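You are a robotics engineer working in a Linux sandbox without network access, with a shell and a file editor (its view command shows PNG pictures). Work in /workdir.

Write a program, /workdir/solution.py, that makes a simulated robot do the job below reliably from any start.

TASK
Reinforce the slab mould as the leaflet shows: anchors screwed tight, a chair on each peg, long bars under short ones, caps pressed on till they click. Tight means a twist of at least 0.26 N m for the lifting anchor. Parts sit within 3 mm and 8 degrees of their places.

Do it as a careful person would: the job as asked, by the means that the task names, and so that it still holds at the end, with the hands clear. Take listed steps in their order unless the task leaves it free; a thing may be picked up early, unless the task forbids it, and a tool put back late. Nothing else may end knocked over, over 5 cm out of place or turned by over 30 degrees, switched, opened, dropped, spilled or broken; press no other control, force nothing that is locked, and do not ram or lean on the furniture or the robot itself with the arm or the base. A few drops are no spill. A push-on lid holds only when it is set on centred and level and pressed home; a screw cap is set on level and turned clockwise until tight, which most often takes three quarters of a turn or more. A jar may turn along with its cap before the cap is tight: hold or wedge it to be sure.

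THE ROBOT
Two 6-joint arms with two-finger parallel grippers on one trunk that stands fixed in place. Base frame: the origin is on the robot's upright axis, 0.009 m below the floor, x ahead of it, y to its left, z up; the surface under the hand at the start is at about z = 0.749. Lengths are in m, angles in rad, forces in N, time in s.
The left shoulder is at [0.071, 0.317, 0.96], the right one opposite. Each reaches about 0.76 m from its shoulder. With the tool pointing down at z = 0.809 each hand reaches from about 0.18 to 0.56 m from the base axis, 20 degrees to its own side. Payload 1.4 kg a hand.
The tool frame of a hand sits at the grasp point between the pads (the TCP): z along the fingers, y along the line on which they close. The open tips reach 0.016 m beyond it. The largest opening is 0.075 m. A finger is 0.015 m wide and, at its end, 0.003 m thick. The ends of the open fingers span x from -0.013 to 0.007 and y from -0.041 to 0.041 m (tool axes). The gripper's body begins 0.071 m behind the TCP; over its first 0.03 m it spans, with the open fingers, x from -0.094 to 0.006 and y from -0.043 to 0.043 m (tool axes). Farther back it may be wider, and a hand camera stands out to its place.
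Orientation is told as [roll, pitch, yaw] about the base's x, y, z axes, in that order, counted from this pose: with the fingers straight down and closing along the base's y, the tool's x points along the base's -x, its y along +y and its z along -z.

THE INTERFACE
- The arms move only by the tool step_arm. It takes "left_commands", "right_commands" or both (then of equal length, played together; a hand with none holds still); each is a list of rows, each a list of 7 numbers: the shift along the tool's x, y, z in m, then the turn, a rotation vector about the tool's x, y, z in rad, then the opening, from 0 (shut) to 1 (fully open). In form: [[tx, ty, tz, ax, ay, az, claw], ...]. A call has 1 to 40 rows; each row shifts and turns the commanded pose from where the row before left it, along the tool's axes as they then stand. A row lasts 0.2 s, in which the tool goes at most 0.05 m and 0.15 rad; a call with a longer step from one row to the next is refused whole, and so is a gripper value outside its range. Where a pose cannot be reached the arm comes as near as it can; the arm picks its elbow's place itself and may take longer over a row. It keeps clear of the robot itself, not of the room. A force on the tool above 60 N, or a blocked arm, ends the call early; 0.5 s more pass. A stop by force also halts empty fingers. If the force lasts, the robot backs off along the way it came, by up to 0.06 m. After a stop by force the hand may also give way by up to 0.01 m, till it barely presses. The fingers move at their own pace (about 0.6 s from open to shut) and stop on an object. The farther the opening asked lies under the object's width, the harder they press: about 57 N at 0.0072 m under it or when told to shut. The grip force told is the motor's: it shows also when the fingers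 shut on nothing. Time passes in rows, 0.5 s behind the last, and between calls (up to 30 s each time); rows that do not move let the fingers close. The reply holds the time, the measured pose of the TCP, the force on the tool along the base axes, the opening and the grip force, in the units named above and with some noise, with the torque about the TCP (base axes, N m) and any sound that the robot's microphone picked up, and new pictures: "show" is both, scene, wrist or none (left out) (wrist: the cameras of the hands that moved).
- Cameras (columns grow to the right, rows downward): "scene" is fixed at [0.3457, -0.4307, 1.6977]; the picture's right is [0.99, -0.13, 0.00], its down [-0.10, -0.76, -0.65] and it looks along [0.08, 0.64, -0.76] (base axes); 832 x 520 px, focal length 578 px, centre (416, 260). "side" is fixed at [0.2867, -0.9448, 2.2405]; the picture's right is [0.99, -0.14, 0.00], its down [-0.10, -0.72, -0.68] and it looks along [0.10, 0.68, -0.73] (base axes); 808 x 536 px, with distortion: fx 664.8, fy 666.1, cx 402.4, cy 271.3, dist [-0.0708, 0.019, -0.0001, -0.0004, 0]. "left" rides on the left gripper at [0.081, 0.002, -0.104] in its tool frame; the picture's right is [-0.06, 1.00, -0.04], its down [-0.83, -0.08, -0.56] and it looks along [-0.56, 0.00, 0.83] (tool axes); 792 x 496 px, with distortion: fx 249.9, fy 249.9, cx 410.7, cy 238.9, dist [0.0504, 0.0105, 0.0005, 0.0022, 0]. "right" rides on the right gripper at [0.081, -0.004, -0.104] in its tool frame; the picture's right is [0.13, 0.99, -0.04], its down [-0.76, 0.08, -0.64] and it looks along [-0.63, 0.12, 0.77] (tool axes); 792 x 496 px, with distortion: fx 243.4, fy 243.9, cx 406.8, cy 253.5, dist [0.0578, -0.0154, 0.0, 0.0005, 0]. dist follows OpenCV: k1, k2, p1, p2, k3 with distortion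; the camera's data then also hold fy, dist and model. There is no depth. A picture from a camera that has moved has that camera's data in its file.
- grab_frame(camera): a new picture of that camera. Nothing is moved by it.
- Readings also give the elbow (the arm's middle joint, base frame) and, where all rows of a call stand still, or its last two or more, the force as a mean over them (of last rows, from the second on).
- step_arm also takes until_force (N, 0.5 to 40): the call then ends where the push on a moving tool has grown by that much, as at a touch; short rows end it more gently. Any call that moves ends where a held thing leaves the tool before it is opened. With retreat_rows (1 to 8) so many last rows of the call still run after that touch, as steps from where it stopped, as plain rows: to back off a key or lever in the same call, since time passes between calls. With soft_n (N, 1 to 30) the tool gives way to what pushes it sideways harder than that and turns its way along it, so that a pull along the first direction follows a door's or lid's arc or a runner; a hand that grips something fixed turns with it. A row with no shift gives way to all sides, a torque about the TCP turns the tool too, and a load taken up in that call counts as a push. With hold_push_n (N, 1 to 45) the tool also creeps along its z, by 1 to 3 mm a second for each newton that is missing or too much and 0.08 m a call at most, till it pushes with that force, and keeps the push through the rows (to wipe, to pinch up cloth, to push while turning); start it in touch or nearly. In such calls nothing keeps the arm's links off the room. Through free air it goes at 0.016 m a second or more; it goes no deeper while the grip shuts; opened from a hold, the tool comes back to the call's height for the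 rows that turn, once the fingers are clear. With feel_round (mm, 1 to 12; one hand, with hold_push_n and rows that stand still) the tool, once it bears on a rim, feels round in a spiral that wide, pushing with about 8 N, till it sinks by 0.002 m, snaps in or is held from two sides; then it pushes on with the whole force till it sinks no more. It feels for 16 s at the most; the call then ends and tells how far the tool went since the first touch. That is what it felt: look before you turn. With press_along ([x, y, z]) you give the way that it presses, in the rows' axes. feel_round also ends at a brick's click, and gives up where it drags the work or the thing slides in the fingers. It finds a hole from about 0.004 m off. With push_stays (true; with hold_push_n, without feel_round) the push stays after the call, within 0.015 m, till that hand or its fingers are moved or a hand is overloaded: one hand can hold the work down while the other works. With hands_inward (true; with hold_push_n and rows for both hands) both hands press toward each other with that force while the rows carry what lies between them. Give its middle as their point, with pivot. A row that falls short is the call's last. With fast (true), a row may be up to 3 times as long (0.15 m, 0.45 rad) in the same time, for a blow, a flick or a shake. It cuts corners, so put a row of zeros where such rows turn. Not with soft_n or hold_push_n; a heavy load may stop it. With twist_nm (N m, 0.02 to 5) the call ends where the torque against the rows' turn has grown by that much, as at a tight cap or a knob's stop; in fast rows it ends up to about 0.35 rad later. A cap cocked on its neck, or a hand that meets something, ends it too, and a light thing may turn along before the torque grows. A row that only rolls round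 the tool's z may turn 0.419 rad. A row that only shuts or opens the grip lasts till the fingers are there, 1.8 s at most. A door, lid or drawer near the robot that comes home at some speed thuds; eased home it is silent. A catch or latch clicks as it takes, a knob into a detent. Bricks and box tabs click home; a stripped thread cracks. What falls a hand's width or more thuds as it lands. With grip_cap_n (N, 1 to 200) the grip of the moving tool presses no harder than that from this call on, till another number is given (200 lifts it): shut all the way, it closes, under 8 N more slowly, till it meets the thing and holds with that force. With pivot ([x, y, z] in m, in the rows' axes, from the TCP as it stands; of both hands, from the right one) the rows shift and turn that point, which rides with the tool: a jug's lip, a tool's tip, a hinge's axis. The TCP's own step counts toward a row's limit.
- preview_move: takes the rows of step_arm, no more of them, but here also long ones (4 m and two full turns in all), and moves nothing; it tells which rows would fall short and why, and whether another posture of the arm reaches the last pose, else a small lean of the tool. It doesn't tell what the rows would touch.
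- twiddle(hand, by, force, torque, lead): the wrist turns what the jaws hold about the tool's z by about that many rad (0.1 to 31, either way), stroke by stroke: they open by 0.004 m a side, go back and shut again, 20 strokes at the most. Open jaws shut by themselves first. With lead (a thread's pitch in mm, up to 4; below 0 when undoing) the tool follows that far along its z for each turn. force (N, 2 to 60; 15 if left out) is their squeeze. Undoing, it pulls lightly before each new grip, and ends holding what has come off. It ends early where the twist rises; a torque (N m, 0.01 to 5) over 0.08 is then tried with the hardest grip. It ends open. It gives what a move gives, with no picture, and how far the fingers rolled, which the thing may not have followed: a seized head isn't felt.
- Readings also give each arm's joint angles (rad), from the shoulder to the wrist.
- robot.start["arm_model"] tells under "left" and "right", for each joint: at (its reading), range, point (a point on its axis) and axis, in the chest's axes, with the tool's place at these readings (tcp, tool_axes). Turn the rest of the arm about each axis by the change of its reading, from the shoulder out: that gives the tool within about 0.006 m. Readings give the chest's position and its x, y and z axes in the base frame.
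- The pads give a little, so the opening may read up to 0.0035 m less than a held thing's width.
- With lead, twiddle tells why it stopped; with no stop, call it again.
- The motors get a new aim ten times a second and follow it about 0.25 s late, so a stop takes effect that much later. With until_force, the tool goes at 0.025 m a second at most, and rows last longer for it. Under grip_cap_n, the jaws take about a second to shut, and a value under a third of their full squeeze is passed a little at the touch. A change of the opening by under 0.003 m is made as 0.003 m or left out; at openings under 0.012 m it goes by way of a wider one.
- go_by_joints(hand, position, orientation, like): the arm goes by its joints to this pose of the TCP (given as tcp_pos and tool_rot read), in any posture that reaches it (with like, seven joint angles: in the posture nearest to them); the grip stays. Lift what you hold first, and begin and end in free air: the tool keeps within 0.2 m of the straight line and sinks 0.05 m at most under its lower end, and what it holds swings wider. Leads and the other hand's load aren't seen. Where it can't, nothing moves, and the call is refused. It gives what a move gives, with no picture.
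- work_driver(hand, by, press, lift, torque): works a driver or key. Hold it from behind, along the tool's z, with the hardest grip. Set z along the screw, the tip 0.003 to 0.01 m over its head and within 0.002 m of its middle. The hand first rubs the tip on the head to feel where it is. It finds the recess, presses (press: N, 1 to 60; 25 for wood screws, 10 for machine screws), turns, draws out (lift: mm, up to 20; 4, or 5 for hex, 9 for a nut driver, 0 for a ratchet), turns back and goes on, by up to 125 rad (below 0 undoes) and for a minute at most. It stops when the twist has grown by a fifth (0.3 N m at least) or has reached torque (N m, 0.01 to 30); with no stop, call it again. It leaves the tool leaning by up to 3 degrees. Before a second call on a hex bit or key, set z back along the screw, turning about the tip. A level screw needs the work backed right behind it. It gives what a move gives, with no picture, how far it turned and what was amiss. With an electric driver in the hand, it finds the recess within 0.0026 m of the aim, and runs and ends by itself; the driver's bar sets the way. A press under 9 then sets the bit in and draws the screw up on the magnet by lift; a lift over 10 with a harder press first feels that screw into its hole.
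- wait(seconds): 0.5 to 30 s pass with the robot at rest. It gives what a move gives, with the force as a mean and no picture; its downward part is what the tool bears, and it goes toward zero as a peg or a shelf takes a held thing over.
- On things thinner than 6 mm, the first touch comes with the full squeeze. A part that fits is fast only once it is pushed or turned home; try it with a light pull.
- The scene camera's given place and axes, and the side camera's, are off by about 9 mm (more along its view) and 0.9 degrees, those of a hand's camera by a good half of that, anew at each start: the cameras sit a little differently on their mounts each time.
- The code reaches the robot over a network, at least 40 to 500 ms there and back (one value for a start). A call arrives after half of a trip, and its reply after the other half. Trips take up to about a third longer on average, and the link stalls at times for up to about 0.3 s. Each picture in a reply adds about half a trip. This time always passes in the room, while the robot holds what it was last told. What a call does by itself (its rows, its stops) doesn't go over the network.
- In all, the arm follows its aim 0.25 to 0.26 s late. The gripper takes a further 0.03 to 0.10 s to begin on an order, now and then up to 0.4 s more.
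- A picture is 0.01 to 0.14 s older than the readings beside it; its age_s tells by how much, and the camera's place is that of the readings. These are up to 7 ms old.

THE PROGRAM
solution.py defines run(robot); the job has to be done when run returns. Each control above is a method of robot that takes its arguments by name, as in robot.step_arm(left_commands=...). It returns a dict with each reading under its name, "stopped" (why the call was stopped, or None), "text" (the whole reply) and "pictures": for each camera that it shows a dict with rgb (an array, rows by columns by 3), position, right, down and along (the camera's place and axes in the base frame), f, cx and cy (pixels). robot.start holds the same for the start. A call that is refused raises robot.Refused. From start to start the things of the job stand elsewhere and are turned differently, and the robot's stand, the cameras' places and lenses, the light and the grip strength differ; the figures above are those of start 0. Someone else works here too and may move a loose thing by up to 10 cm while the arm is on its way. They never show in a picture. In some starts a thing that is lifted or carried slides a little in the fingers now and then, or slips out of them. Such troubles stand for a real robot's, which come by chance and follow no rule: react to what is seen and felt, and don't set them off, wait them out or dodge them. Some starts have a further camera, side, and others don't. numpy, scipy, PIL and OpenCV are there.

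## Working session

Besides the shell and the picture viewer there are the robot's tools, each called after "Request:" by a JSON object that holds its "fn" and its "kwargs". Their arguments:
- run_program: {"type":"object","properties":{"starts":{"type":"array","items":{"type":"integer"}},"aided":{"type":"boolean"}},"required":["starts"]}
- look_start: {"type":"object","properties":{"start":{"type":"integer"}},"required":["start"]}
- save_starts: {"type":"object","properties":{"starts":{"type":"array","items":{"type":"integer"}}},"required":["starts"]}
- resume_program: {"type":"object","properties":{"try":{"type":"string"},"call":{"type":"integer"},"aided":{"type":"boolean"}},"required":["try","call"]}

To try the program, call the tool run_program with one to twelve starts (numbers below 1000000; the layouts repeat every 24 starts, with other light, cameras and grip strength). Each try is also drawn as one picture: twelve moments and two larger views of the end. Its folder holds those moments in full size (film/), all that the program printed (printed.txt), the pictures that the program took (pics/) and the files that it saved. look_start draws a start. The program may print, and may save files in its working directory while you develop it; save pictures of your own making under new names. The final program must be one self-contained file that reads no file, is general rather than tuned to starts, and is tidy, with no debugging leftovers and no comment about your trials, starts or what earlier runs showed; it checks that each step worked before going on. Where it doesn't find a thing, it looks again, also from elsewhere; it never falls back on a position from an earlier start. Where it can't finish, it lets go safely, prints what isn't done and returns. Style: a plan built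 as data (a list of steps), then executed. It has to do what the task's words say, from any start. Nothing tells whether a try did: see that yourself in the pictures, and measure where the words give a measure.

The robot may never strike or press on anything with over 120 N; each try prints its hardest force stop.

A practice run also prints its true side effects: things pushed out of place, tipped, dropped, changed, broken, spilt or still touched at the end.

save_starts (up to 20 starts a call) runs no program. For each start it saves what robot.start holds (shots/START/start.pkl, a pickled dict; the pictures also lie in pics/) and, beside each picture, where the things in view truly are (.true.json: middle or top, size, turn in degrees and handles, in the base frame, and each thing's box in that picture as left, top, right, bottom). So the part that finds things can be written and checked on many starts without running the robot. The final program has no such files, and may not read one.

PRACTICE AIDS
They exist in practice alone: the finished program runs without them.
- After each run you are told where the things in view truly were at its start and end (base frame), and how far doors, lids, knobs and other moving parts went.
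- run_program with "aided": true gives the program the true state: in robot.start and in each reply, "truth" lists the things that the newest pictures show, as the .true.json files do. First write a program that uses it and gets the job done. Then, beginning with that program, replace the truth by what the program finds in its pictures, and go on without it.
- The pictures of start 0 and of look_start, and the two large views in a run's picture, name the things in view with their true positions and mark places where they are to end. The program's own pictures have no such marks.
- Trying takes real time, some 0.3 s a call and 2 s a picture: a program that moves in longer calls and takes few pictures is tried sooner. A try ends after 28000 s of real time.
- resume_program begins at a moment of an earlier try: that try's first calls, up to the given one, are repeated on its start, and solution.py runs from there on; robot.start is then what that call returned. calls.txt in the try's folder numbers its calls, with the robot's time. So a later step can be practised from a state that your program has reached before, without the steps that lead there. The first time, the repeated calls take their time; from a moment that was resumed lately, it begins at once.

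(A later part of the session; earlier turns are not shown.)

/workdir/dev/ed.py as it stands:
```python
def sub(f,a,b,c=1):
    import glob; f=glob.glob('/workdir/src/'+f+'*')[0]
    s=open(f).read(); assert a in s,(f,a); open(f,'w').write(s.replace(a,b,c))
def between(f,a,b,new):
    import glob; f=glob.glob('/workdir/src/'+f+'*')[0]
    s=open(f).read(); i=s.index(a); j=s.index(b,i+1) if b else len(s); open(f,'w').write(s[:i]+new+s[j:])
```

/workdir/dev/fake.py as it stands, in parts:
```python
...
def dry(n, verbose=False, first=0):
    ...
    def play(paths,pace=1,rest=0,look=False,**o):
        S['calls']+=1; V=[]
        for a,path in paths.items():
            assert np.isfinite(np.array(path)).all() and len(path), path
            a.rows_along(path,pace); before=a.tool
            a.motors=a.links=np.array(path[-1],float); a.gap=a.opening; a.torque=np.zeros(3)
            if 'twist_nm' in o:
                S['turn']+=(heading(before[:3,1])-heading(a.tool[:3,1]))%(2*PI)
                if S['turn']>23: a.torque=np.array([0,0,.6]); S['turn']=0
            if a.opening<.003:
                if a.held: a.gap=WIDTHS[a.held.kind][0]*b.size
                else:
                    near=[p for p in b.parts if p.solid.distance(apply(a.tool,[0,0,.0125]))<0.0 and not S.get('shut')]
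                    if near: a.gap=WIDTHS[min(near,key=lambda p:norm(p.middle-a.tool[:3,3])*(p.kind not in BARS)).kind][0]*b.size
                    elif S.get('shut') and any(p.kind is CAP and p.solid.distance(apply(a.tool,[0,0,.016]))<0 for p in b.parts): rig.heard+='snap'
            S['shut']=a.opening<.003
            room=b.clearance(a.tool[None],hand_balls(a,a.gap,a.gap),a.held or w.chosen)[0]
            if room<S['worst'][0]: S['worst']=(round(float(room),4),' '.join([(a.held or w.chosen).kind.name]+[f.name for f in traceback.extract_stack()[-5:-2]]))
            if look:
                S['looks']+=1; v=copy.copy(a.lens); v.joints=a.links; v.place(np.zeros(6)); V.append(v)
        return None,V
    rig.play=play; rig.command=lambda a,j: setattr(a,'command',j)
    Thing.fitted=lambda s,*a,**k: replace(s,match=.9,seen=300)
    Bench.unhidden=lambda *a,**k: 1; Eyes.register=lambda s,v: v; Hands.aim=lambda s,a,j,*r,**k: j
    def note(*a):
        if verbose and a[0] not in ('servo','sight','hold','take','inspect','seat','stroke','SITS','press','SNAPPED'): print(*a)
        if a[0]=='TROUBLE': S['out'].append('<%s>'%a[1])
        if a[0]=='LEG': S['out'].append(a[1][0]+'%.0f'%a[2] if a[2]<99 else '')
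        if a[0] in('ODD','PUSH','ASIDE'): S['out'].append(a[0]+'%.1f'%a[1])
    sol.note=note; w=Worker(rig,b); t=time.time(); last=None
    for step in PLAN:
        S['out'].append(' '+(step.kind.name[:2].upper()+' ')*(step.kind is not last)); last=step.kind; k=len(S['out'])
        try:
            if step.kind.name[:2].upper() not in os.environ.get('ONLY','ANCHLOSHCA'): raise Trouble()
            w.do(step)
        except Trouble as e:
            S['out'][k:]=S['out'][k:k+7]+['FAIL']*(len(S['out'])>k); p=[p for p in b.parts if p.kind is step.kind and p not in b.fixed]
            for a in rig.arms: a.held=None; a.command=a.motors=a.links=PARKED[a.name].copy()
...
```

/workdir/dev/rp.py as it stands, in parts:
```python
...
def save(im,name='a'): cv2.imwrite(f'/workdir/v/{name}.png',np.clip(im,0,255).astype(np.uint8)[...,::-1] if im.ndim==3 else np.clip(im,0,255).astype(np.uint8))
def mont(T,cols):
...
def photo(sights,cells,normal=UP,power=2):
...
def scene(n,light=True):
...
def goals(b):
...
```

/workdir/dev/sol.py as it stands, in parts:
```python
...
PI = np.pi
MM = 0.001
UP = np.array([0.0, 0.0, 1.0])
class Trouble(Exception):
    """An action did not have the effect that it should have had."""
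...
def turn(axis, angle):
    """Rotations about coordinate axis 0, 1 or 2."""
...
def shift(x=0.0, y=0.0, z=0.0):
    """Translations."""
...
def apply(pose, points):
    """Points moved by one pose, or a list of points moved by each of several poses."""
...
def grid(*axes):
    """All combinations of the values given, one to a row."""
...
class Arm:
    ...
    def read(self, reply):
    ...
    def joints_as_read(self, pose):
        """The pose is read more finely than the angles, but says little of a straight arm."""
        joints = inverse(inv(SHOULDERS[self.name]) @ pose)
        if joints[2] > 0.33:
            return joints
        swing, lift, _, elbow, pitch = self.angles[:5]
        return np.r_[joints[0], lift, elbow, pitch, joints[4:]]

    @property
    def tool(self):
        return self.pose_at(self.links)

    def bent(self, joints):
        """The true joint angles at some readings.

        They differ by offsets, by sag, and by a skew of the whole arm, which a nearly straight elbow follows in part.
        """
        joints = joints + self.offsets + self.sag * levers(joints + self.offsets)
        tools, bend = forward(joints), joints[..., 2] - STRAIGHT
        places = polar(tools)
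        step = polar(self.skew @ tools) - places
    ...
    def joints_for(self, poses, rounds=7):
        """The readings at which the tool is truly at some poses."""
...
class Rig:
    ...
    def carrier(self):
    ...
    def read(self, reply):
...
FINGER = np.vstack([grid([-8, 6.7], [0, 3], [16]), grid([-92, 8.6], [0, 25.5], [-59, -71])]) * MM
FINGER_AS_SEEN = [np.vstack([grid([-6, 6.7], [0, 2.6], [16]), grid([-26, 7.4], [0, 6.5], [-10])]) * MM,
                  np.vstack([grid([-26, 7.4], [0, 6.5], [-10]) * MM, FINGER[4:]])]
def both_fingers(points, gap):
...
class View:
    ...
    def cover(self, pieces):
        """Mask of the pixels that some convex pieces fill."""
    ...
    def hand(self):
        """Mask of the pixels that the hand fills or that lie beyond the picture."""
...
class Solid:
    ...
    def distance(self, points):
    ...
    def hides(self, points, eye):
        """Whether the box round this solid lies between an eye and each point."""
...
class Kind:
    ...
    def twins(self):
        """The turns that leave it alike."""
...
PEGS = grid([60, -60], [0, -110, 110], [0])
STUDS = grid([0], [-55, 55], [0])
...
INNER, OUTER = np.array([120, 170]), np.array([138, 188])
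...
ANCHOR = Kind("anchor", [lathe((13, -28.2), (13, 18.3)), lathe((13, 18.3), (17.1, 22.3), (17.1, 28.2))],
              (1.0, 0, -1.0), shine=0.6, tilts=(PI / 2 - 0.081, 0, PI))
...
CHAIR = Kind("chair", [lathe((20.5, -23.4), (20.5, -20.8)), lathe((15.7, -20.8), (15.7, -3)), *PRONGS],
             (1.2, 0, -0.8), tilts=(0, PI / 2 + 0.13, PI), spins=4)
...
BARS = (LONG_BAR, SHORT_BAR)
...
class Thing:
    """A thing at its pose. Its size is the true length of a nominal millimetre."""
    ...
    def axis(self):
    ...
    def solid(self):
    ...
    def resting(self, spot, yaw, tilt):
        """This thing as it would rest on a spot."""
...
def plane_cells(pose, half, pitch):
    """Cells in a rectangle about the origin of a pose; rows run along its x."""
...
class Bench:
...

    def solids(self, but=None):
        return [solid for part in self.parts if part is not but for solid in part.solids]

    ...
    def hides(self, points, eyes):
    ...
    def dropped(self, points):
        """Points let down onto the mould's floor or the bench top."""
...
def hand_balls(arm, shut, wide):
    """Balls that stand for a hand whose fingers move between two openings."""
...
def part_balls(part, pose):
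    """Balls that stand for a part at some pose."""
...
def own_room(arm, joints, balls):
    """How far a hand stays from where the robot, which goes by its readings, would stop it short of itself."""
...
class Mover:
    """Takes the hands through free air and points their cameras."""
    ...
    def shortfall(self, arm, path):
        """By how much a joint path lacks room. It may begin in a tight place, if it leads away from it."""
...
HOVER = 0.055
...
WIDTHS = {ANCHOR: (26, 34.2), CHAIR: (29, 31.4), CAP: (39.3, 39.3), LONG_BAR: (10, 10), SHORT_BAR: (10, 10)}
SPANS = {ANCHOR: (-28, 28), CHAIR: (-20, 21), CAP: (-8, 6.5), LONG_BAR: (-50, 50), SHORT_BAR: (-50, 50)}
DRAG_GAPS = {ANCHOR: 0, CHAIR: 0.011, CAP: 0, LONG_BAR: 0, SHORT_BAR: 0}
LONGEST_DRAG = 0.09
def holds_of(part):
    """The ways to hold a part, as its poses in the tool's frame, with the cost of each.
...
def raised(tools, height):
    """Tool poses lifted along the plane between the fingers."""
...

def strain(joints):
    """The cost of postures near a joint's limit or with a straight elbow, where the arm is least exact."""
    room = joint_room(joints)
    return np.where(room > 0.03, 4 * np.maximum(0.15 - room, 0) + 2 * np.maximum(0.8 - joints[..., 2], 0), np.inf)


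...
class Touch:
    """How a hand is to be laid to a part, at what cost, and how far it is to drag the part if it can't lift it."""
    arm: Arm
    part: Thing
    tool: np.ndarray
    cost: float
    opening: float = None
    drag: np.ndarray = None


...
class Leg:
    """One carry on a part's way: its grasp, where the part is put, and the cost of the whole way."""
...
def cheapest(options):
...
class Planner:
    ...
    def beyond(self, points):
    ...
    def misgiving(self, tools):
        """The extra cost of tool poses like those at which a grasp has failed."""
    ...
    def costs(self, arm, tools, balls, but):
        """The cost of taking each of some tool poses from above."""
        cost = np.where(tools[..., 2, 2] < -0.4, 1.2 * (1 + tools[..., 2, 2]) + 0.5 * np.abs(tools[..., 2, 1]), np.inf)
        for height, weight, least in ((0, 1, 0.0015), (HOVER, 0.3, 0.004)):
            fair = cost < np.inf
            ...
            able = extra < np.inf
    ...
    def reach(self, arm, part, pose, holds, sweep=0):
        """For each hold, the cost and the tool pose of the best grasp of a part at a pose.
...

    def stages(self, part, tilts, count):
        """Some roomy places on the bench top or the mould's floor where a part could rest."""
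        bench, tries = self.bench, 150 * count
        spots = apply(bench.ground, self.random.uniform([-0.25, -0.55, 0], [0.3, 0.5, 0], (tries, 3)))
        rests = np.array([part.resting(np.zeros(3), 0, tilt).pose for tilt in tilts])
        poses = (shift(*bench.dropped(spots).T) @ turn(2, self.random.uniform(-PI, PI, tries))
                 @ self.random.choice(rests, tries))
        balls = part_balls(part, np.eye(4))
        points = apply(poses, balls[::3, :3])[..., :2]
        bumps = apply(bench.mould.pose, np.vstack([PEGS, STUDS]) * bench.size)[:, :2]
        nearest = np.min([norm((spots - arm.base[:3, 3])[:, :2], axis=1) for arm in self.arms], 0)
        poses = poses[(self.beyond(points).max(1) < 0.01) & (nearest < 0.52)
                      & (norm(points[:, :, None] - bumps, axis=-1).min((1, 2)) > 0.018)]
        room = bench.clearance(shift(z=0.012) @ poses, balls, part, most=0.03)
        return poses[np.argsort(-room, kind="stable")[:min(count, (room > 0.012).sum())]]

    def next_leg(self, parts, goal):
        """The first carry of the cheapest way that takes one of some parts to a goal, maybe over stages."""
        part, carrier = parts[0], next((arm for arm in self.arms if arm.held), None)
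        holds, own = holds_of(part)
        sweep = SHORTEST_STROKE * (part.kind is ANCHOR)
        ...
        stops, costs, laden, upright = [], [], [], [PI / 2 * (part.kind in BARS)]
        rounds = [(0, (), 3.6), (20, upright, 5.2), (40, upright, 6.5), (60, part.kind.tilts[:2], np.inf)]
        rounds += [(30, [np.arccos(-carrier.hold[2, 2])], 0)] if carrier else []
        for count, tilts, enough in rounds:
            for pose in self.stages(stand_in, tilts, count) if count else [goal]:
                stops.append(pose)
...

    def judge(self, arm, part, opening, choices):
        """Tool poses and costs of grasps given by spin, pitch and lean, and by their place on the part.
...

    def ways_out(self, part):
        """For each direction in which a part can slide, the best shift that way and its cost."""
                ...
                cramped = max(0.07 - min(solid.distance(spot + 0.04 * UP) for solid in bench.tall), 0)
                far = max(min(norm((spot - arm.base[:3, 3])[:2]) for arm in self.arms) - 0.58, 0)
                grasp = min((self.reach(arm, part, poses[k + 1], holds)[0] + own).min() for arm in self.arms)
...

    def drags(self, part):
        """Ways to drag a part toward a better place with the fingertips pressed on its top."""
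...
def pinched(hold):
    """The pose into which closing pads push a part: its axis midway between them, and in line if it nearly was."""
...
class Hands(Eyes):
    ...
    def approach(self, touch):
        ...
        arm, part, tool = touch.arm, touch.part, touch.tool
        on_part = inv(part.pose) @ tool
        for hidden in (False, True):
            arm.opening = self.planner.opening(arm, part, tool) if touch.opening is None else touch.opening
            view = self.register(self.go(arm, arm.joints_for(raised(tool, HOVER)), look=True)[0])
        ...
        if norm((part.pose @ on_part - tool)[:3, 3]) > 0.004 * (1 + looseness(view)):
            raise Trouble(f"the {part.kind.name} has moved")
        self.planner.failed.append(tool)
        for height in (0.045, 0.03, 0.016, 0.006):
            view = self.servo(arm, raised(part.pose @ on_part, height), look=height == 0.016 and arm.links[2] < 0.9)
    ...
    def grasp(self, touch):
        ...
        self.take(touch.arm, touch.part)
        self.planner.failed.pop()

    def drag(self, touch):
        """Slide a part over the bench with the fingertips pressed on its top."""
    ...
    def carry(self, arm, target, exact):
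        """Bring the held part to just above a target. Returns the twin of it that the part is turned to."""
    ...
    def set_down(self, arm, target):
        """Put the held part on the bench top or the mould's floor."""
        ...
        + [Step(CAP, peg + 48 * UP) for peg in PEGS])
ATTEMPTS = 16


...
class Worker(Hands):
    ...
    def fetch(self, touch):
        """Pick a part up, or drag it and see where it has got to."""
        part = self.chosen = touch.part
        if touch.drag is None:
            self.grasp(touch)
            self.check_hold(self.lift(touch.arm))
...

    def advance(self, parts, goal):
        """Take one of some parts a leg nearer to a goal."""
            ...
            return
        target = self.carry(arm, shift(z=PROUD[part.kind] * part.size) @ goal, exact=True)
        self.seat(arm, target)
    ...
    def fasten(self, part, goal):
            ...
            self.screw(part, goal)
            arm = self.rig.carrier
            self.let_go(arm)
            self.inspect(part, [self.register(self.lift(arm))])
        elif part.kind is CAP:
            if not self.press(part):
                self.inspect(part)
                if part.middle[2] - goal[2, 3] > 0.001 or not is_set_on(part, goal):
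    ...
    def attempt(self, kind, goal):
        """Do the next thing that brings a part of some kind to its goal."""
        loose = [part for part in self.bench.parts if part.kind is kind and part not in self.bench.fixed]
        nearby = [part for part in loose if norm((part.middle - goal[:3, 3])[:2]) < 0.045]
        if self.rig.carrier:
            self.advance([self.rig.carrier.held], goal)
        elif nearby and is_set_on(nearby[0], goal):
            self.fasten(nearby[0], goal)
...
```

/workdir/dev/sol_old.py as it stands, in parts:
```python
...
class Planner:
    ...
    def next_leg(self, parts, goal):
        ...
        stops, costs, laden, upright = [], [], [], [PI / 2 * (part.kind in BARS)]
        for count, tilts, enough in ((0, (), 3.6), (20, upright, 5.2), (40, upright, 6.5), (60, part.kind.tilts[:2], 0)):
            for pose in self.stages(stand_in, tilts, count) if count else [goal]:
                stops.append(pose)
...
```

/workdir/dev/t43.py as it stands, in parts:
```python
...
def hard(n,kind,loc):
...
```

```bash
cd /workdir/dev; python3 - <<'E'
from ed import *
sub('s8a','''        rounds = [(0, (), 3.6), (20, upright, 5.2), (40, upright, 6.5), (60, part.kind.tilts[:2], np.inf)]
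        rounds += [(30, [np.arccos(-carrier.hold[2, 2])], 0)] if carrier else []
        for count, tilts, enough in rounds:
''','''        for count, tilts, enough in ((0, (), 3.6), (20, upright, 5.2), (40, upright, 6.5), (60, part.kind.tilts[:2], 0)):
''')
between('s8a','    def judge(','    def ways_out','''    def put_away(self, arm):
        """The leg to where a held part can be let go with the least fall, however it is held."""
        part = arm.held
        poses = self.stages(part, part.kind.tilts[0] + PI * np.linspace(-1, 1, 41) ** 3, 200)
        poses = shift(z=0.014 * self.random.random(len(poses)) ** 3) @ poses
        falls = (poses[:, :3, 3] - self.bench.dropped(poses[:, :3, 3]))[:, 2]
        return cheapest(Leg(None, pose, self.reach(arm, part, pose, arm.hold[None])[0].item() + 150 * fall)
                        for pose, fall in zip(poses, falls - falls.min()))

    def breed(self, touch, propose, bounds):
        """A touch with the best tool pose that can be bred from random choices within some bounds.

        Propose gives the tool poses of some choices, and their own costs. A touch that lacks room costs 9 or more.
        """
        arm, part, balls = touch.arm, touch.part, hand_balls(touch.arm, touch.opening, touch.opening)
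        slides = [] if touch.drag is None else shift(*np.outer(touch.drag, [1, 0.33, 0.67]))
        choices = self.random.uniform(-bounds, bounds, (15000, len(bounds)))
        for spread in np.outer(0.8 ** np.arange(12), np.minimum(bounds / 4, 0.17)):
            tools, cost = propose(*choices.T)
            hidden = self.bench.hides(part.middle, (raised(tools, HOVER) @ arm.mount)[:, :3, 3])
            cost, room = cost + slant(tools) + self.misgiving(tools) + 0.7 * hidden, np.ones(len(cost))
            for poses in [raised(tools, h) for h in (0, HOVER, 0.015, 0.035)] + [slide @ tools for slide in slides]:
                fair = np.flatnonzero(cost < np.inf)
                joints = arm.joints_for(poses[fair], rounds=2)
                cost[fair] += strain(joints) / (4 + len(slides))
                fair, joints = fair[cost[fair] < np.inf], joints[cost[fair] < np.inf]
                clearance = self.bench.clearance(poses[fair], balls, part if len(slides) else None, most=0.008)
                room[fair] = np.min([room[fair], clearance, own_room(arm, joints, balls)], 0)
            cost += (0.003 / np.maximum(room, MM)) ** 2 + 3000 * np.maximum(MM - room, 0)
            best = choices[np.argsort(cost)[:np.clip((cost < np.inf).sum(), 1, 30)]]
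            choices = np.vstack([best, self.random.normal(self.random.choice(best, 250), spread).clip(-bounds, bounds)])
        return replace(touch, tool=tools[cost.argmin()], cost=touch.cost + (cost.min() if cost.min() < 9 else np.inf))

    def awkward_grasps(self, part):
        """Grasps for a part that none of the usual holds fits. Their bite is how far its axis lies within the pads."""
        narrow, wide = np.array(WIDTHS[part.kind]) * part.size
        low, high = np.array(SPANS[part.kind]) * part.size
        line = np.linspace(low, high, 60)

        def propose(spin, pitch, lean, along, inset, aside):
            square = shift(inset, aside, along) @ turn(1, PI - pitch) @ shift(z=-0.008)
            x, _, z = np.moveaxis(apply(inv(square), np.outer(line, UP)) - FINGER[0, 2] * UP, -1, 0)
            within = np.min([FINGER[2, 0] - x, -z, 0.8 * (x + FINGER[2, 0]) - 0.6 * z], 0)
            bite = np.minimum(within, np.minimum(line - low, high - line)).max(1)
            return (part.pose @ turn(2, spin) @ shift(z=along) @ turn(0, lean) @ shift(z=-along) @ square,
                    np.where(bite > MM, (0.003 / np.maximum(bite, MM)) ** 2 + 3 * np.abs(lean), np.inf))

        bounds = np.array([4, 3, 0.4, high + 0.008, 0.012, 0.004])
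        return [self.breed(Touch(arm, part, None, 0, opening), propose, bounds)
                for arm in self.arms for opening in (narrow + 0.008, wide + 0.011)]

''')
between('s8a','    def drags(',None,'''    def drags(self, part, way, cost):
        """Ways to drag a part some of the way to a better place, with the fingertips pressed on its top."""
        opening, top = DRAG_GAPS[part.kind], part.top
        tips = np.vstack(both_fingers(FINGER_AS_SEEN[0][:4], opening))
        spread = np.eye(3)[:2] * 0.013 if abs(part.axis[2]) > 0.5 else np.outer([0.025, 0], part.axis)

        def propose(azimuth, tilt, yaw, *place):
            turns = turn(2, azimuth) @ turn(1, PI - tilt) @ turn(2, azimuth - yaw)
            corners = apply(turns, tips)
            weights = np.exp(-corners[..., 2:] / MM)
            spots = top + np.transpose(place) @ spread - (corners * weights).sum(1) / weights.sum(1)
            return shift(*spots.T) @ turns, 2 * np.hypot(*place) ** 2

        for length in (LONGEST_DRAG, 0.025):
            stroke = way * min(1, length / norm(way))
            for arm in self.arms:
                touch = Touch(arm, part, None, cost + 1.5 * (length < LONGEST_DRAG), opening, stroke)
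                yield self.breed(touch, propose, np.array([2, 1.15, 4, 1, 1]))

    def last_resort(self, part):
        """The best way to get at a part that lies badly: an awkward grasp, or else a drag."""
        best = cheapest(self.awkward_grasps(part))
        for way, cost in sorted(self.ways_out(part), key=lambda way: way[1])[:4] if best.cost > 2.7 else []:
            if cost < best.cost:
                best = cheapest([best, *self.drags(part, way, cost - 1)])
        return best


''')
sub('s8a',"        cost = np.where(tools[..., 2, 2] < -0.4, 1.2 * (1 + tools[..., 2, 2]) + 0.5 * np.abs(tools[..., 2, 1]), np.inf)\n","        cost = slant(tools)\n")
sub('s8a','''def strain(''','''def slant(tools):
    """The cost of tool poses that don't point straight down."""
    return np.where(tools[..., 2, 2] < -0.4, 1.2 * (1 + tools[..., 2, 2]) + 0.5 * np.abs(tools[..., 2, 1]), np.inf)


def strain(''')
sub('s8b','''        self.planner.failed.append(tool)
        for height''','''        for height''')
sub('s8b','''        on_part = inv(part.pose) @ tool
''','''        on_part = inv(part.pose) @ tool
        self.planner.failed.append(tool)
''')
sub('s8b','''            raise Trouble(f"the {part.kind.name} has moved")''','''            self.planner.failed.pop()
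            raise Trouble(f"the {part.kind.name} has moved")''')
between('s9','    def advance(','        target = self.carry(arm, shift','''    def rescue(self, parts):
        """Get at one of some parts that lie badly, or first at a neighbour that is in the way."""
        touch = cheapest(map(self.planner.last_resort, parts))
        if touch.cost > 6:
            others = [part for part in self.bench.loose if part not in parts and part.kind not in BARS
                      and norm(part.middle - touch.part.middle) < 0.13]
            touch = cheapest([touch, *map(self.planner.last_resort, others)])
        note("ASIDE" if touch.part not in parts else "ODD" if touch.drag is None else "PUSH", touch.cost, touch.arm.name, touch.part.middle, touch.arm.joints_for(touch.tool), touch.drag)  # DEBUG
        if touch.cost == np.inf:
            raise Trouble(f"no way was found to get at the {touch.part.kind.name}")
        self.fetch(touch)

    def advance(self, parts, goal):
        """Take one of some parts a leg nearer to a goal."""
        leg = self.planner.next_leg(parts, goal)
        note("LEG", (leg.grasp.arm if leg.grasp else self.rig.carrier).name, leg.cost, leg.target is goal, leg.grasp and leg.grasp.part.middle, leg.target[:3, 3])  # DEBUG
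        if leg.grasp and (leg.cost > DEAREST_WAY or leg.grasp.cost > 3):
            self.rescue(parts)
            return
        if leg.grasp:
            self.fetch(leg.grasp)
        elif leg.cost > DEAREST_WAY:
            leg = self.planner.put_away(self.rig.carrier)
            note("AWAY", leg.cost, leg.target[:3, 2:].T)  # DEBUG
        arm, part = self.rig.carrier, self.rig.carrier.held
        if leg.target is not goal:
            self.set_down(arm, leg.target)
            return
''')
sub('s9',"ATTEMPTS = 16","ATTEMPTS = 16\nDEAREST_WAY = 10")
sub('s9',"[part for part in self.bench.parts if part.kind is kind and part not in self.bench.fixed]","[part for part in self.bench.loose if part.kind is kind]")
sub('s9','''        if self.rig.carrier:
            self.advance([self.rig.carrier.held], goal)
''','''        arm = self.rig.carrier
        if arm and arm.held.kind is kind:
            self.advance([arm.held], goal)
        elif arm:
            self.set_down(arm, self.planner.put_away(arm).target)
''')
sub('s6','''    def solids(self, but=None):''','''    @property
    def loose(self):
        return [part for part in self.parts if part not in self.fixed]

    def solids(self, but=None):''')
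s=open('fake.py').read(); s=s.replace("('ODD','PUSH','ASIDE')","('ODD','PUSH','ASIDE','AWAY')"); open('fake.py','w').write(s)
E
cd ..; ./build.sh; cd dev; cat > f.sh <<'E'
#!/bin/bash
# f.sh 242:AN 260:CH ...
export OMP_NUM_THREADS=1 OPENBLAS_NUM_THREADS=1; cd /workdir/dev
echo $@ | xargs -n1 -P2 bash -c 'ONLY=${0#*:} python3 fake.py ${0%:*} $V 2>&1' | tr -s ' ' | cut -c1-330
E
chmod +x f.sh; time ./f.sh 242:AN 260:ANCH 248:AN 244:LOSH 250:CA 255:AN 251:LO
```

```text
242 AN r3r1 ASIDE1.6PUSH5.6ODD1.0r3r2 CH LO SH CA | calls 200 looks 30 (-0.0003, 'anchor drag approach servo') 62 s
248 AN ODD1.6AWAY1.2l4r1 ODD2.5AWAY1.1r3l1 CH LO SH CA | calls 172 looks 32 (0.004, 'anchor grasp settle servo') 32 s
244 AN CH LO ODD0.8AWAY4.1r3<no free way was found for the hand>r4<no free way was found for the hand>r4<no free way was found for the hand>r4<no free way was found for the hand>r5 ODD0.8<the long bar is not where it was>ODD1.8AWAY5.4FAIL SH ODD0.9AWAY12.6r1 l14ODD0.9<the short bar is not where it was>l15ODD1.1<the short bar is 
250 AN CH LO SH CA r2 r2 r3 r2 PUSH3.3<no free way was found for the hand>PUSH3.1l3 PUSH5.6PUSH2.0l4 | calls 211 looks 61 (0.0036, 'cap drag approach servo') 152 s
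255 AN l6l3l1 l14ODD0.9l8r4l2 CH LO SH CA | calls 167 looks 32 (-0.0039, 'anchor set_down let_go grip') 30 s
251 AN CH LO l3 PUSH1.8ODD1.5l6l3 SH CA | calls 70 looks 20 (-0.002, 'long bar set_down let_go grip') 29 s
260 AN r4r2 ODD0.4AWAY4.3r4l1 CH l2 r2 r3l2 r2 PUSH4.8PUSH1.2r2 ODDinf<no way was found to get at the chair>ODDinf<no way was found to get at the chair>FAIL LO SH CA | calls 303 looks 61 (0.0048, 'chair drag settle servo') 405 s
real	6m45.767s
user	12m41.488s
sys	0m9.418s
```

```bash
cd /workdir/dev; cat > t44.py <<'E'
from t43 import *
rig,b,p,pl=hard(260,ANCHOR,(-200,-100)); t=time.time(); g=cheapest(pl.awkward_grasps(p)); print(g.cost,time.time()-t); a=g.arm; a.held=p; a.hold=pinched(inv(g.tool)@p.pose); print(a.hold,inv(g.tool)@p.pose,g.tool)
S=pl.stages(p,ANCHOR.tilts[:1],20); print([round(pl.reach(a,p,s,a.hold[None])[0].item(),1) for s in S])
T=S[0]@ANCHOR.twins@inv(a.hold); print(slant(T).round(1), b.clearance(T,pl.balls(a,p),p))
H,own=holds_of(p); print([(pl.reach(a,p,p.pose,H)[0]+own).min() for a in rig.arms],[(q.kind.name,(b.ground[:3,:3].T@(q.middle-p.middle)*1e3).round()) for q in b.parts if 0<norm(q.middle-p.middle)<.13])
E
python3 t44.py
```

```text
0.42269767444733003 5.5525221824646
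[[-0.0826 -0.0029 -0.9966 -0.0019]
 [-0.0345  0.9994  0.      0.    ]
 [ 0.996   0.0344 -0.0826  0.0076]
 [ 0.      0.      0.      1.    ]] [[-0.0828  0.0022 -0.9966 -0.0019]
 [-0.0345  0.9994  0.0051 -0.0002]
 [ 0.996   0.0348 -0.0826  0.0076]
 [ 0.      0.      0.      1.    ]] [[ 0.9477  0.3189  0.0129  0.2857]
 [ 0.3191 -0.9472 -0.0324  0.0416]
 [ 0.0019  0.0348 -0.9994  0.768 ]
 [ 0.      0.      0.      1.    ]]
[inf, inf, inf, inf, inf, inf, inf, inf, inf, inf, inf, inf, inf, inf, inf, inf, inf, inf, inf, inf]
[0.  0.1 0.3 0.5 0.7 1.  inf inf inf inf inf inf inf inf inf inf inf inf inf inf inf inf inf inf inf inf 1.2 0.9 0.7 0.4 0.3 0.1] [ 0.0036 -0.005  -0.0139 -0.0162 -0.0243 -0.0297 -0.0322 -0.0677 -0.1088 -0.2374 -0.3724 -0.4957 -0.6028 -0.6894 -0.7522 -0.7889 -0.7979 -0.7791 -0.733  -0.6615 -0.5673
 -0.454  -0.3933 -0.2555 -0.0949 -0.0522 -0.0317 -0.0282 -0.0218 -0.0127 -0.0014  0.0106]
[np.float64(0.5037179354947432), np.float64(inf)] [('anchor', array([ 6., 69., -0.]))]
```

```bash
cd /workdir/dev; python3 - <<'E'
from ed import *
between('s8a','    def stages(','    def next_leg','''    def stages(self, part, tilts, count):
        """Some roomy places on the bench top and the mould's floor where a part could rest."""
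        bench, tries = self.bench, 150 * count
        extents = np.array([[0.3, 0.55, 0], [*INNER * MM, 0]])[(self.random.random(tries) < 0.3).astype(int)]
        spots = bench.dropped(apply(bench.ground, self.random.uniform(-extents, extents)))
        rests = np.array([part.resting(np.zeros(3), 0, tilt).pose for tilt in tilts])
        poses = shift(*spots.T) @ turn(2, self.random.uniform(-PI, PI, tries)) @ self.random.choice(rests, tries)
        balls = part_balls(part, np.eye(4))
        points = apply(poses, balls[::3, :3])[..., :2]
        bumps = apply(bench.mould.pose, np.vstack([PEGS, STUDS]) * bench.size)[:, :2]
        poses = poses[(self.beyond(points).max(1) < 0.01) & (self.stretch(spots) < 0.54)
                      & (norm(points[:, :, None] - bumps, axis=-1).min((1, 2)) > 0.018)]
        room = bench.clearance(shift(z=0.012) @ poses, balls, part, most=0.03)
        return poses[room > self.random.uniform(0.012, 0.026, len(poses))][:count]

    def stretch(self, points):
        """How far some points are from the nearer shoulder."""
        return np.min([norm((points - arm.base[:3, 3])[..., :2], axis=-1) for arm in self.arms], 0)

''')
sub('s8a',"far = max(min(norm((spot - arm.base[:3, 3])[:2]) for arm in self.arms) - 0.58, 0)","far = max(self.stretch(spot) - 0.58, 0)")
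between('s8a','    def drags(',None,'''    def drags(self, part, way, cost):
        """Ways to drag a part toward a better place by its top: with both fingertips, or with one of an open hand."""
        top = part.top
        spread = np.eye(3)[:2] * 0.013 if abs(part.axis[2]) > 0.5 else np.outer([0.025, 0], part.axis)

        def propose(azimuth, tilt, yaw, *place):
            turns = turn(2, azimuth) @ turn(1, PI - tilt) @ turn(2, azimuth - yaw)
            corners = apply(turns, np.vstack(both_fingers(FINGER_AS_SEEN[0][:4], opening)[fingers]))
            weights = np.exp(-corners[..., 2:] / MM)
            spots = top + np.transpose(place) @ spread - (corners * weights).sum(1) / weights.sum(1)
            return shift(*spots.T) @ turns, 2 * np.hypot(*place) ** 2

        for opening, fingers in ((DRAG_GAPS[part.kind], slice(2)), (0.052, slice(1)), (0.052, slice(1, 2))):
            for length, arm in itertools.product((LONGEST_DRAG, 0.025), self.arms):
                touch = Touch(arm, part, None, cost + 1.5 * (length < LONGEST_DRAG) + 3 * (fingers != slice(2)),
                              opening, way * min(1, length / norm(way)))
                yield touch, propose, np.array([2, 1.15, 4, 1, 1])

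    def last_resort(self, part):
        """The best way to get at a part that lies badly: an awkward grasp, or else a drag."""
        best = cheapest(self.awkward_grasps(part))
        for way, cost in sorted(self.ways_out(part), key=lambda way: way[1])[:4] if best.cost > 2.7 else []:
            for touch, propose, bounds in self.drags(part, way, cost - 1):
                if touch.cost + 1 < best.cost:
                    best = cheapest([best, self.breed(touch, propose, bounds)])
        return best


''')
sub('s8a','''            for poses in [raised(tools, h) for h in (0, HOVER, 0.015, 0.035)] + [slide @ tools for slide in slides]:
                fair = np.flatnonzero(cost < np.inf)
                joints = arm.joints_for(poses[fair], rounds=2)
                cost[fair] += strain(joints) / (4 + len(slides))
                fair, joints = fair[cost[fair] < np.inf], joints[cost[fair] < np.inf]
                clearance = self.bench.clearance(poses[fair], balls, part if len(slides) else None, most=0.008)
                room[fair] = np.min([room[fair], clearance, own_room(arm, joints, balls)], 0)
''','''            for height, share in stations:
                fair = np.flatnonzero((cost < np.inf) & (room > -0.012))
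                poses = shift(*share * drag) @ raised(tools[fair], height)
                joints = arm.joints_for(poses, rounds=2)
                cost[fair] += strain(joints) / len(stations)
                able = cost[fair] < np.inf
                clearance = self.bench.clearance(poses[able], balls, part if drag.any() else None, most=0.008)
                room[fair[able]] = np.min([room[fair[able]], clearance, own_room(arm, joints[able], balls)], 0)
''')
sub('s8a','''        arm, part, balls = touch.arm, touch.part, hand_balls(touch.arm, touch.opening, touch.opening)
        slides = [] if touch.drag is None else shift(*np.outer(touch.drag, [1, 0.33, 0.67]))
''','''        arm, part, drag = touch.arm, touch.part, touch.drag
        balls = hand_balls(arm, touch.opening, touch.opening)
        stations = [(0, 0), (HOVER, 0), (0.015, 0), (0.035, 0)] + [(0, 1), (0, 0.33), (0, 0.67), (HOVER, 1)] * any(drag)
''')
sub('s8a',"    drag: np.ndarray = None\n","    drag: np.ndarray = field(default_factory=lambda: np.zeros(3))\n")
sub('s9',"        if touch.drag is None:\n            self.grasp","        if not touch.drag.any():\n            self.grasp")
sub('s9','"ODD" if touch.drag is None','"ODD" if not touch.drag.any()')
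E
cd ..; ./build.sh; cd dev; cat > t44.py <<'E'
from t43 import *
rig,b,p,pl=hard(260,CHAIR,(159,-4)); b.parts=[q for q in b.parts if q is p or q.kind not in (CHAIR,ANCHOR)]+[Thing(k,g,b.size) for k,g in goals(b)[:7]]
br=pl.breed
def breed(*a):
    t=time.time(); r=br(*a); print(r.arm.name,round(r.opening,3),(b.ground[:3,:3].T@r.drag*1e3).round(),round(r.cost,1),round(time.time()-t,1)) if r.cost<99 else 0; return r
pl.breed=breed; t=time.time(); g=pl.last_resort(p); print(g.cost,g.arm.joints_for(g.tool),time.time()-t)
E
python3 t44.py
```

```text
left 0.052 [ -0. -90.   0.] 7.7 1.9
right 0.052 [ -0. -90.   0.] 13.0 1.3
left 0.052 [ -0. -25.   0.] 7.9 2.0
right 0.052 [ -0. -25.   0.] 9.5 1.4
left 0.052 [ -0. -90.   0.] 6.4 2.0
6.424185668804715 [-0.3464  1.1932  0.7502  0.7431 -0.4429  1.607 ] 25.93317174911499
```

```bash
cd /workdir/dev; python3 - <<'E'
s=open('fake.py').read()
s=s.replace("p.solid.distance(apply(a.tool,[0,0,.0125]))<0.0 and","p.solid.distance(apply(a.tool,grid([-.015,-.007,0,.004],[0],[0,.007,.0125]))).min()<0.0 and")
s=s.replace("    sol.note=note;","""    ro=Mover.roomiest
    def roomiest(s,arm,paths):
        try: return ro(s,arm,paths)
        except Trouble:
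            if verbose: print('NOWAY',[(f.name,f.lineno) for f in traceback.extract_stack()[-5:-1]],len(paths),min([s.shortfall(arm,p) for p in paths],default=0),paths and paths[0][0],arm.links)
            pickle.dump((arm.name,paths,[(p.kind.name,p.pose) for p in b.parts],arm.held and b.parts.index(arm.held),arm.hold,arm.gap,arm.opening),open(f'/tmp/noway{n}.pkl','wb')); raise
    Mover.roomiest=roomiest
    sol.note=note;""")
open('fake.py','w').write(s)
E
V=v ./f.sh 244:LOSH 250:CA | grep -v "^drag" | cut -c1-260
```

```text
LEG left inf True [0.6875 0.0833 0.7691] [ 0.5855 -0.1941 0.7962]
ODD 0.7772915212688714 left [0.6875 0.0833 0.7691] [-0.293 1.1942 0.8748 0.3972 -0.1481 0.1353] [0. 0. 0.]
LEG left inf True None [ 0.5855 -0.1941 0.7962]
AWAY 3.4858516663205457 [[ 0.2659 -0.8848 -0.3827]
 [ 0.5156 -0.1187 0.8443]]
LEG right 3.0635251578252367 True [ 0.5156 -0.1187 0.8443] [ 0.5855 -0.1941 0.7962]
LEG left inf True [0.6639 0.0478 0.7683] [ 0.478 -0.1255 0.7962]
ODD 0.7899415945072437 left [0.6639 0.0478 0.7683] [-0.3425 1.1805 0.91 0.3869 -0.1903 0.0384] [0. 0. 0.]
LEG left inf True None [ 0.478 -0.1255 0.7962]
AWAY 5.561134829150398 [[-0.4509 -0.7399 -0.4992]
 [ 0.4716 -0.0504 0.8565]]
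LEG right 2.072483973990919 True [ 0.4716 -0.0504 0.8565] [ 0.478 -0.1255 0.7962]
LEG left inf True [0.7562 0.1905 0.7693] [ 0.4688 -0.2584 0.8069]
ODD 0.8678084726165707 left [0.7102 0.119 0.7693] [-0.211 1.2129 0.8485 0.3783 -0.2204 0.1901] [0. 0. 0.]
LEG left inf True None [ 0.4688 -0.2584 0.8069]
AWAY 7.626208190578852 [[-0.5474 -0.716 -0.4332]
 [ 0.5041 -0.0189 0.8256]]
LEG right 1.6723269367452698 True [ 0.5041 -0.0189 0.8256] [ 0.4688 -0.2584 0.8069]
LEG left 13.907643391960493 True [0.7332 0.1547 0.7694] [ 0.5318 -0.1598 0.8069]
ODD 0.8872542804767776 left [0.7332 0.1547 0.7694] [-0.157 1.27 0.8154 0.2481 -0.2336 0.2523] [0. 0. 0.]
LEG left inf True None [ 0.5318 -0.1598 0.8069]
AWAY 13.089863742672087 [[-0.6434 0.0946 0.7596]
 [ 0.54 -0.0632 0.8575]]
LEG right 2.374322350634664 True [ 0.54 -0.0632 0.8575] [ 0.5318 -0.1598 0.8069]
LEG left 12.78632870048906 True [0.7562 0.1905 0.7693] [ 0.5947 -0.0612 0.8069]
ODD 1.0755401021310544 left [0.7562 0.1905 0.7693] [-0.093 1.2781 0.8077 0.2044 -0.2603 0.3302] [0. 0. 0.]
LEG left inf True None [ 0.5947 -0.0612 0.8069]
AWAY 10.678138715804653 [[ 0.4075 0.6633 0.6277]
 [ 0.4548 -0.0973 0.844 ]]
LEG right 3.396761906935615 True [ 0.4548 -0.0973 0.844 ] [ 0.5947 -0.0612 0.8069]
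244 AN CH LO ODD0.8AWAY3.5r3 ODD0.8AWAY5.6r2 SH ODD0.9AWAY7.6r2 l14ODD0.9AWAY13.1r2 l13ODD1.1AWAY10.7r3 CA | calls 190 looks 60 (0.0035, 'short bar grasp settle servo') 38 s
LEG right 2.327966363546434 True [ 0.3023 -0.296 0.7445] [0.4614 0.0729 0.8043]
LEG right 1.7877721192790488 True [ 0.3395 -0.1812 0.7445] [ 0.4616 -0.0348 0.8043]
LEG right 3.0262863972685823 True [ 0.4039 -0.1928 0.7445] [0.4612 0.1805 0.8043]
LEG right 2.317503843153604 True [ 0.2096 -0.1432 0.7445] [0.3439 0.0726 0.8043]
LEG left inf True [ 0.2108 -0.036 0.7445] [ 0.3442 -0.0351 0.8043]
PUSH 3.2148364018099658 right [ 0.2108 -0.036 0.7445] [ 0.8992 0.3456 2.3809 0.1504 0.4754 -0.8207] [ 0.0346 -0.0831 0. ]
NOWAY [('drag', 1714), ('approach', 1688), ('go', 1209), ('route', 1199)] 36 0.01975359888721682 [ 0.9985 0.983 0.7518 0.9608 0.3247 -1.7582] [ 0.9985 0.983 0.7518 0.9608 0.3247 -1.7582]
TROUBLE no free way was found for the hand
LEG left inf True [ 0.2108 -0.036 0.7445] [ 0.3442 -0.0351 0.8043]
PUSH 3.3394392386776026 left [ 0.2108 -0.036 0.7445] [-1.1636 0.7623 1.6159 0.7531 -0.0928 0.4044] [ 0.0346 -0.0831 0. ]
LEG left 2.912365963912507 True [ 0.2454 -0.119 0.7445] [ 0.3442 -0.0351 0.8043]
LEG left inf True [ 0.5653 -0.0113 0.7445] [0.3437 0.1803 0.8043]
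PUSH 6.416098922501058 right [ 0.5653 -0.0113 0.7445] [0.3481 1.3134 0.6775 0.7447 0.4415 0.5618] [-0.0001 0.025 0. ]
LEG left inf True [0.5653 0.0137 0.7445] [0.3437 0.1803 0.8043]
PUSH 5.192302155623828 left [0.5653 0.0137 0.7445] [-0.3531 1.3715 0.5299 0.8786 -0.3587 -0.5955] [-0.0002 0.09 0. ]
LEG left inf True [0.565 0.1037 0.7445] [0.3437 0.1803 0.8043]
PUSH 1.6402484098902148 left [0.565 0.1037 0.7445] [-0.2962 1.2043 0.7926 1.064 0.0154 -1.8562] [0.015 0. 0. ]
LEG left 2.3414666441656067 True [0.58 0.1037 0.7445] [0.3437 0.1803 0.8043]
250 AN CH LO SH CA r2 r2 r3 r2 PUSH3.2<no free way was found for the hand>PUSH3.3l3 PUSH6.4PUSH5.2PUSH1.6l2 | calls 220 looks 63 (0.0036, 'cap drag approach servo') 111 s
```

```bash
cd /workdir; ls shots/4/pics; python3 - <<'E'
import cv2,glob,numpy as np
T=[cv2.resize(cv2.imread(glob.glob(f'shots/{n}/pics/*scene.png')[0]),(560,350),interpolation=cv2.INTER_AREA) for n in (4,18,11,23)]
cv2.imwrite('v/a.png',np.vstack([np.hstack(T[:2]),np.hstack(T[2:])]))
E
```

```text
000_left.json
000_left.png
000_left.true.json
000_right.json
000_right.png
000_right.true.json
000_scene.json
000_scene.png
000_scene.true.json
000_side.json
000_side.png
000_side.true.json
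```

View /workdir/v/a.png

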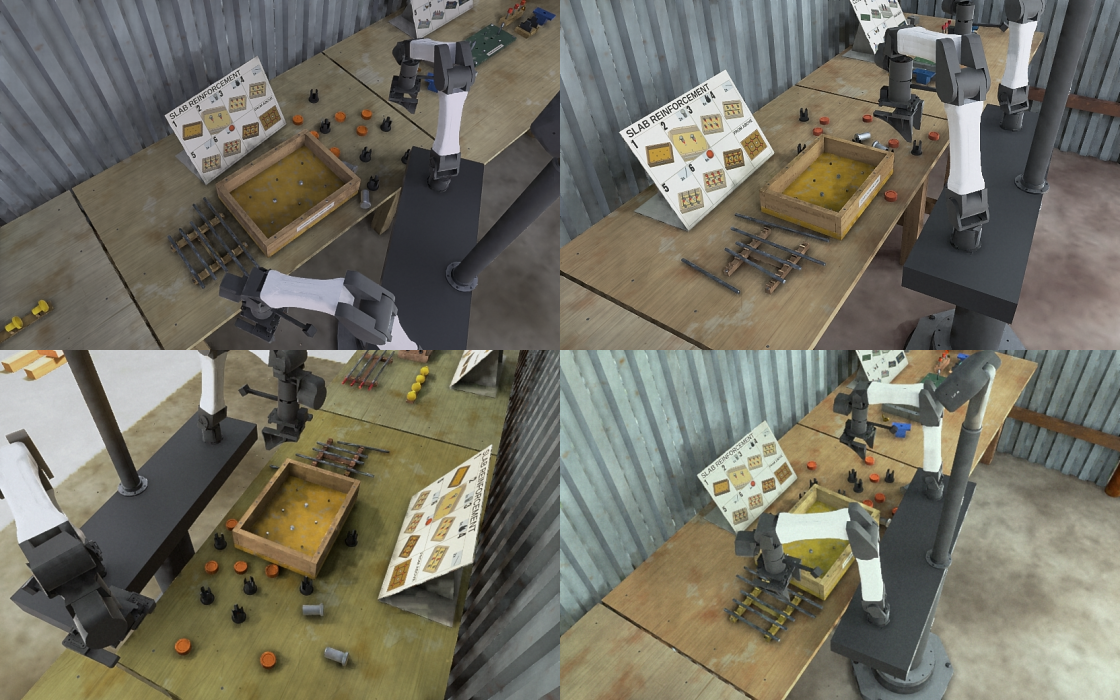

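```bash
cd /workdir/dev; cat > t45.py <<'E'
from rp import *
T=[]
for n in range(240,264):
    rig,b,views,truth=scene(n,False)
    cells=plane_cells(b.ground@shift(.03),(.37,.62),.004)
    im=photo([(v,v.clear&(1-v.cover([s.corners for s in b.walls]))) for v in views],cells); im=255*(im/255)**.7
    L=apply(inv(b.ground),np.array([p.middle for p in b.parts]))
    r=int((L[:,0].min()-.03+.368)/.004); im[r,::3]=0,0,255; im[int((-.23-.03+.368)/.004),::3]=255,0,0
    im=np.ascontiguousarray(im[::-1,::-1]); cv2.putText(im,str(n),(2,14),0,.5,(255,255,255)); T.append(im)
save(mont(T,4))
E
python3 t45.py
```

```text
(no output)
```

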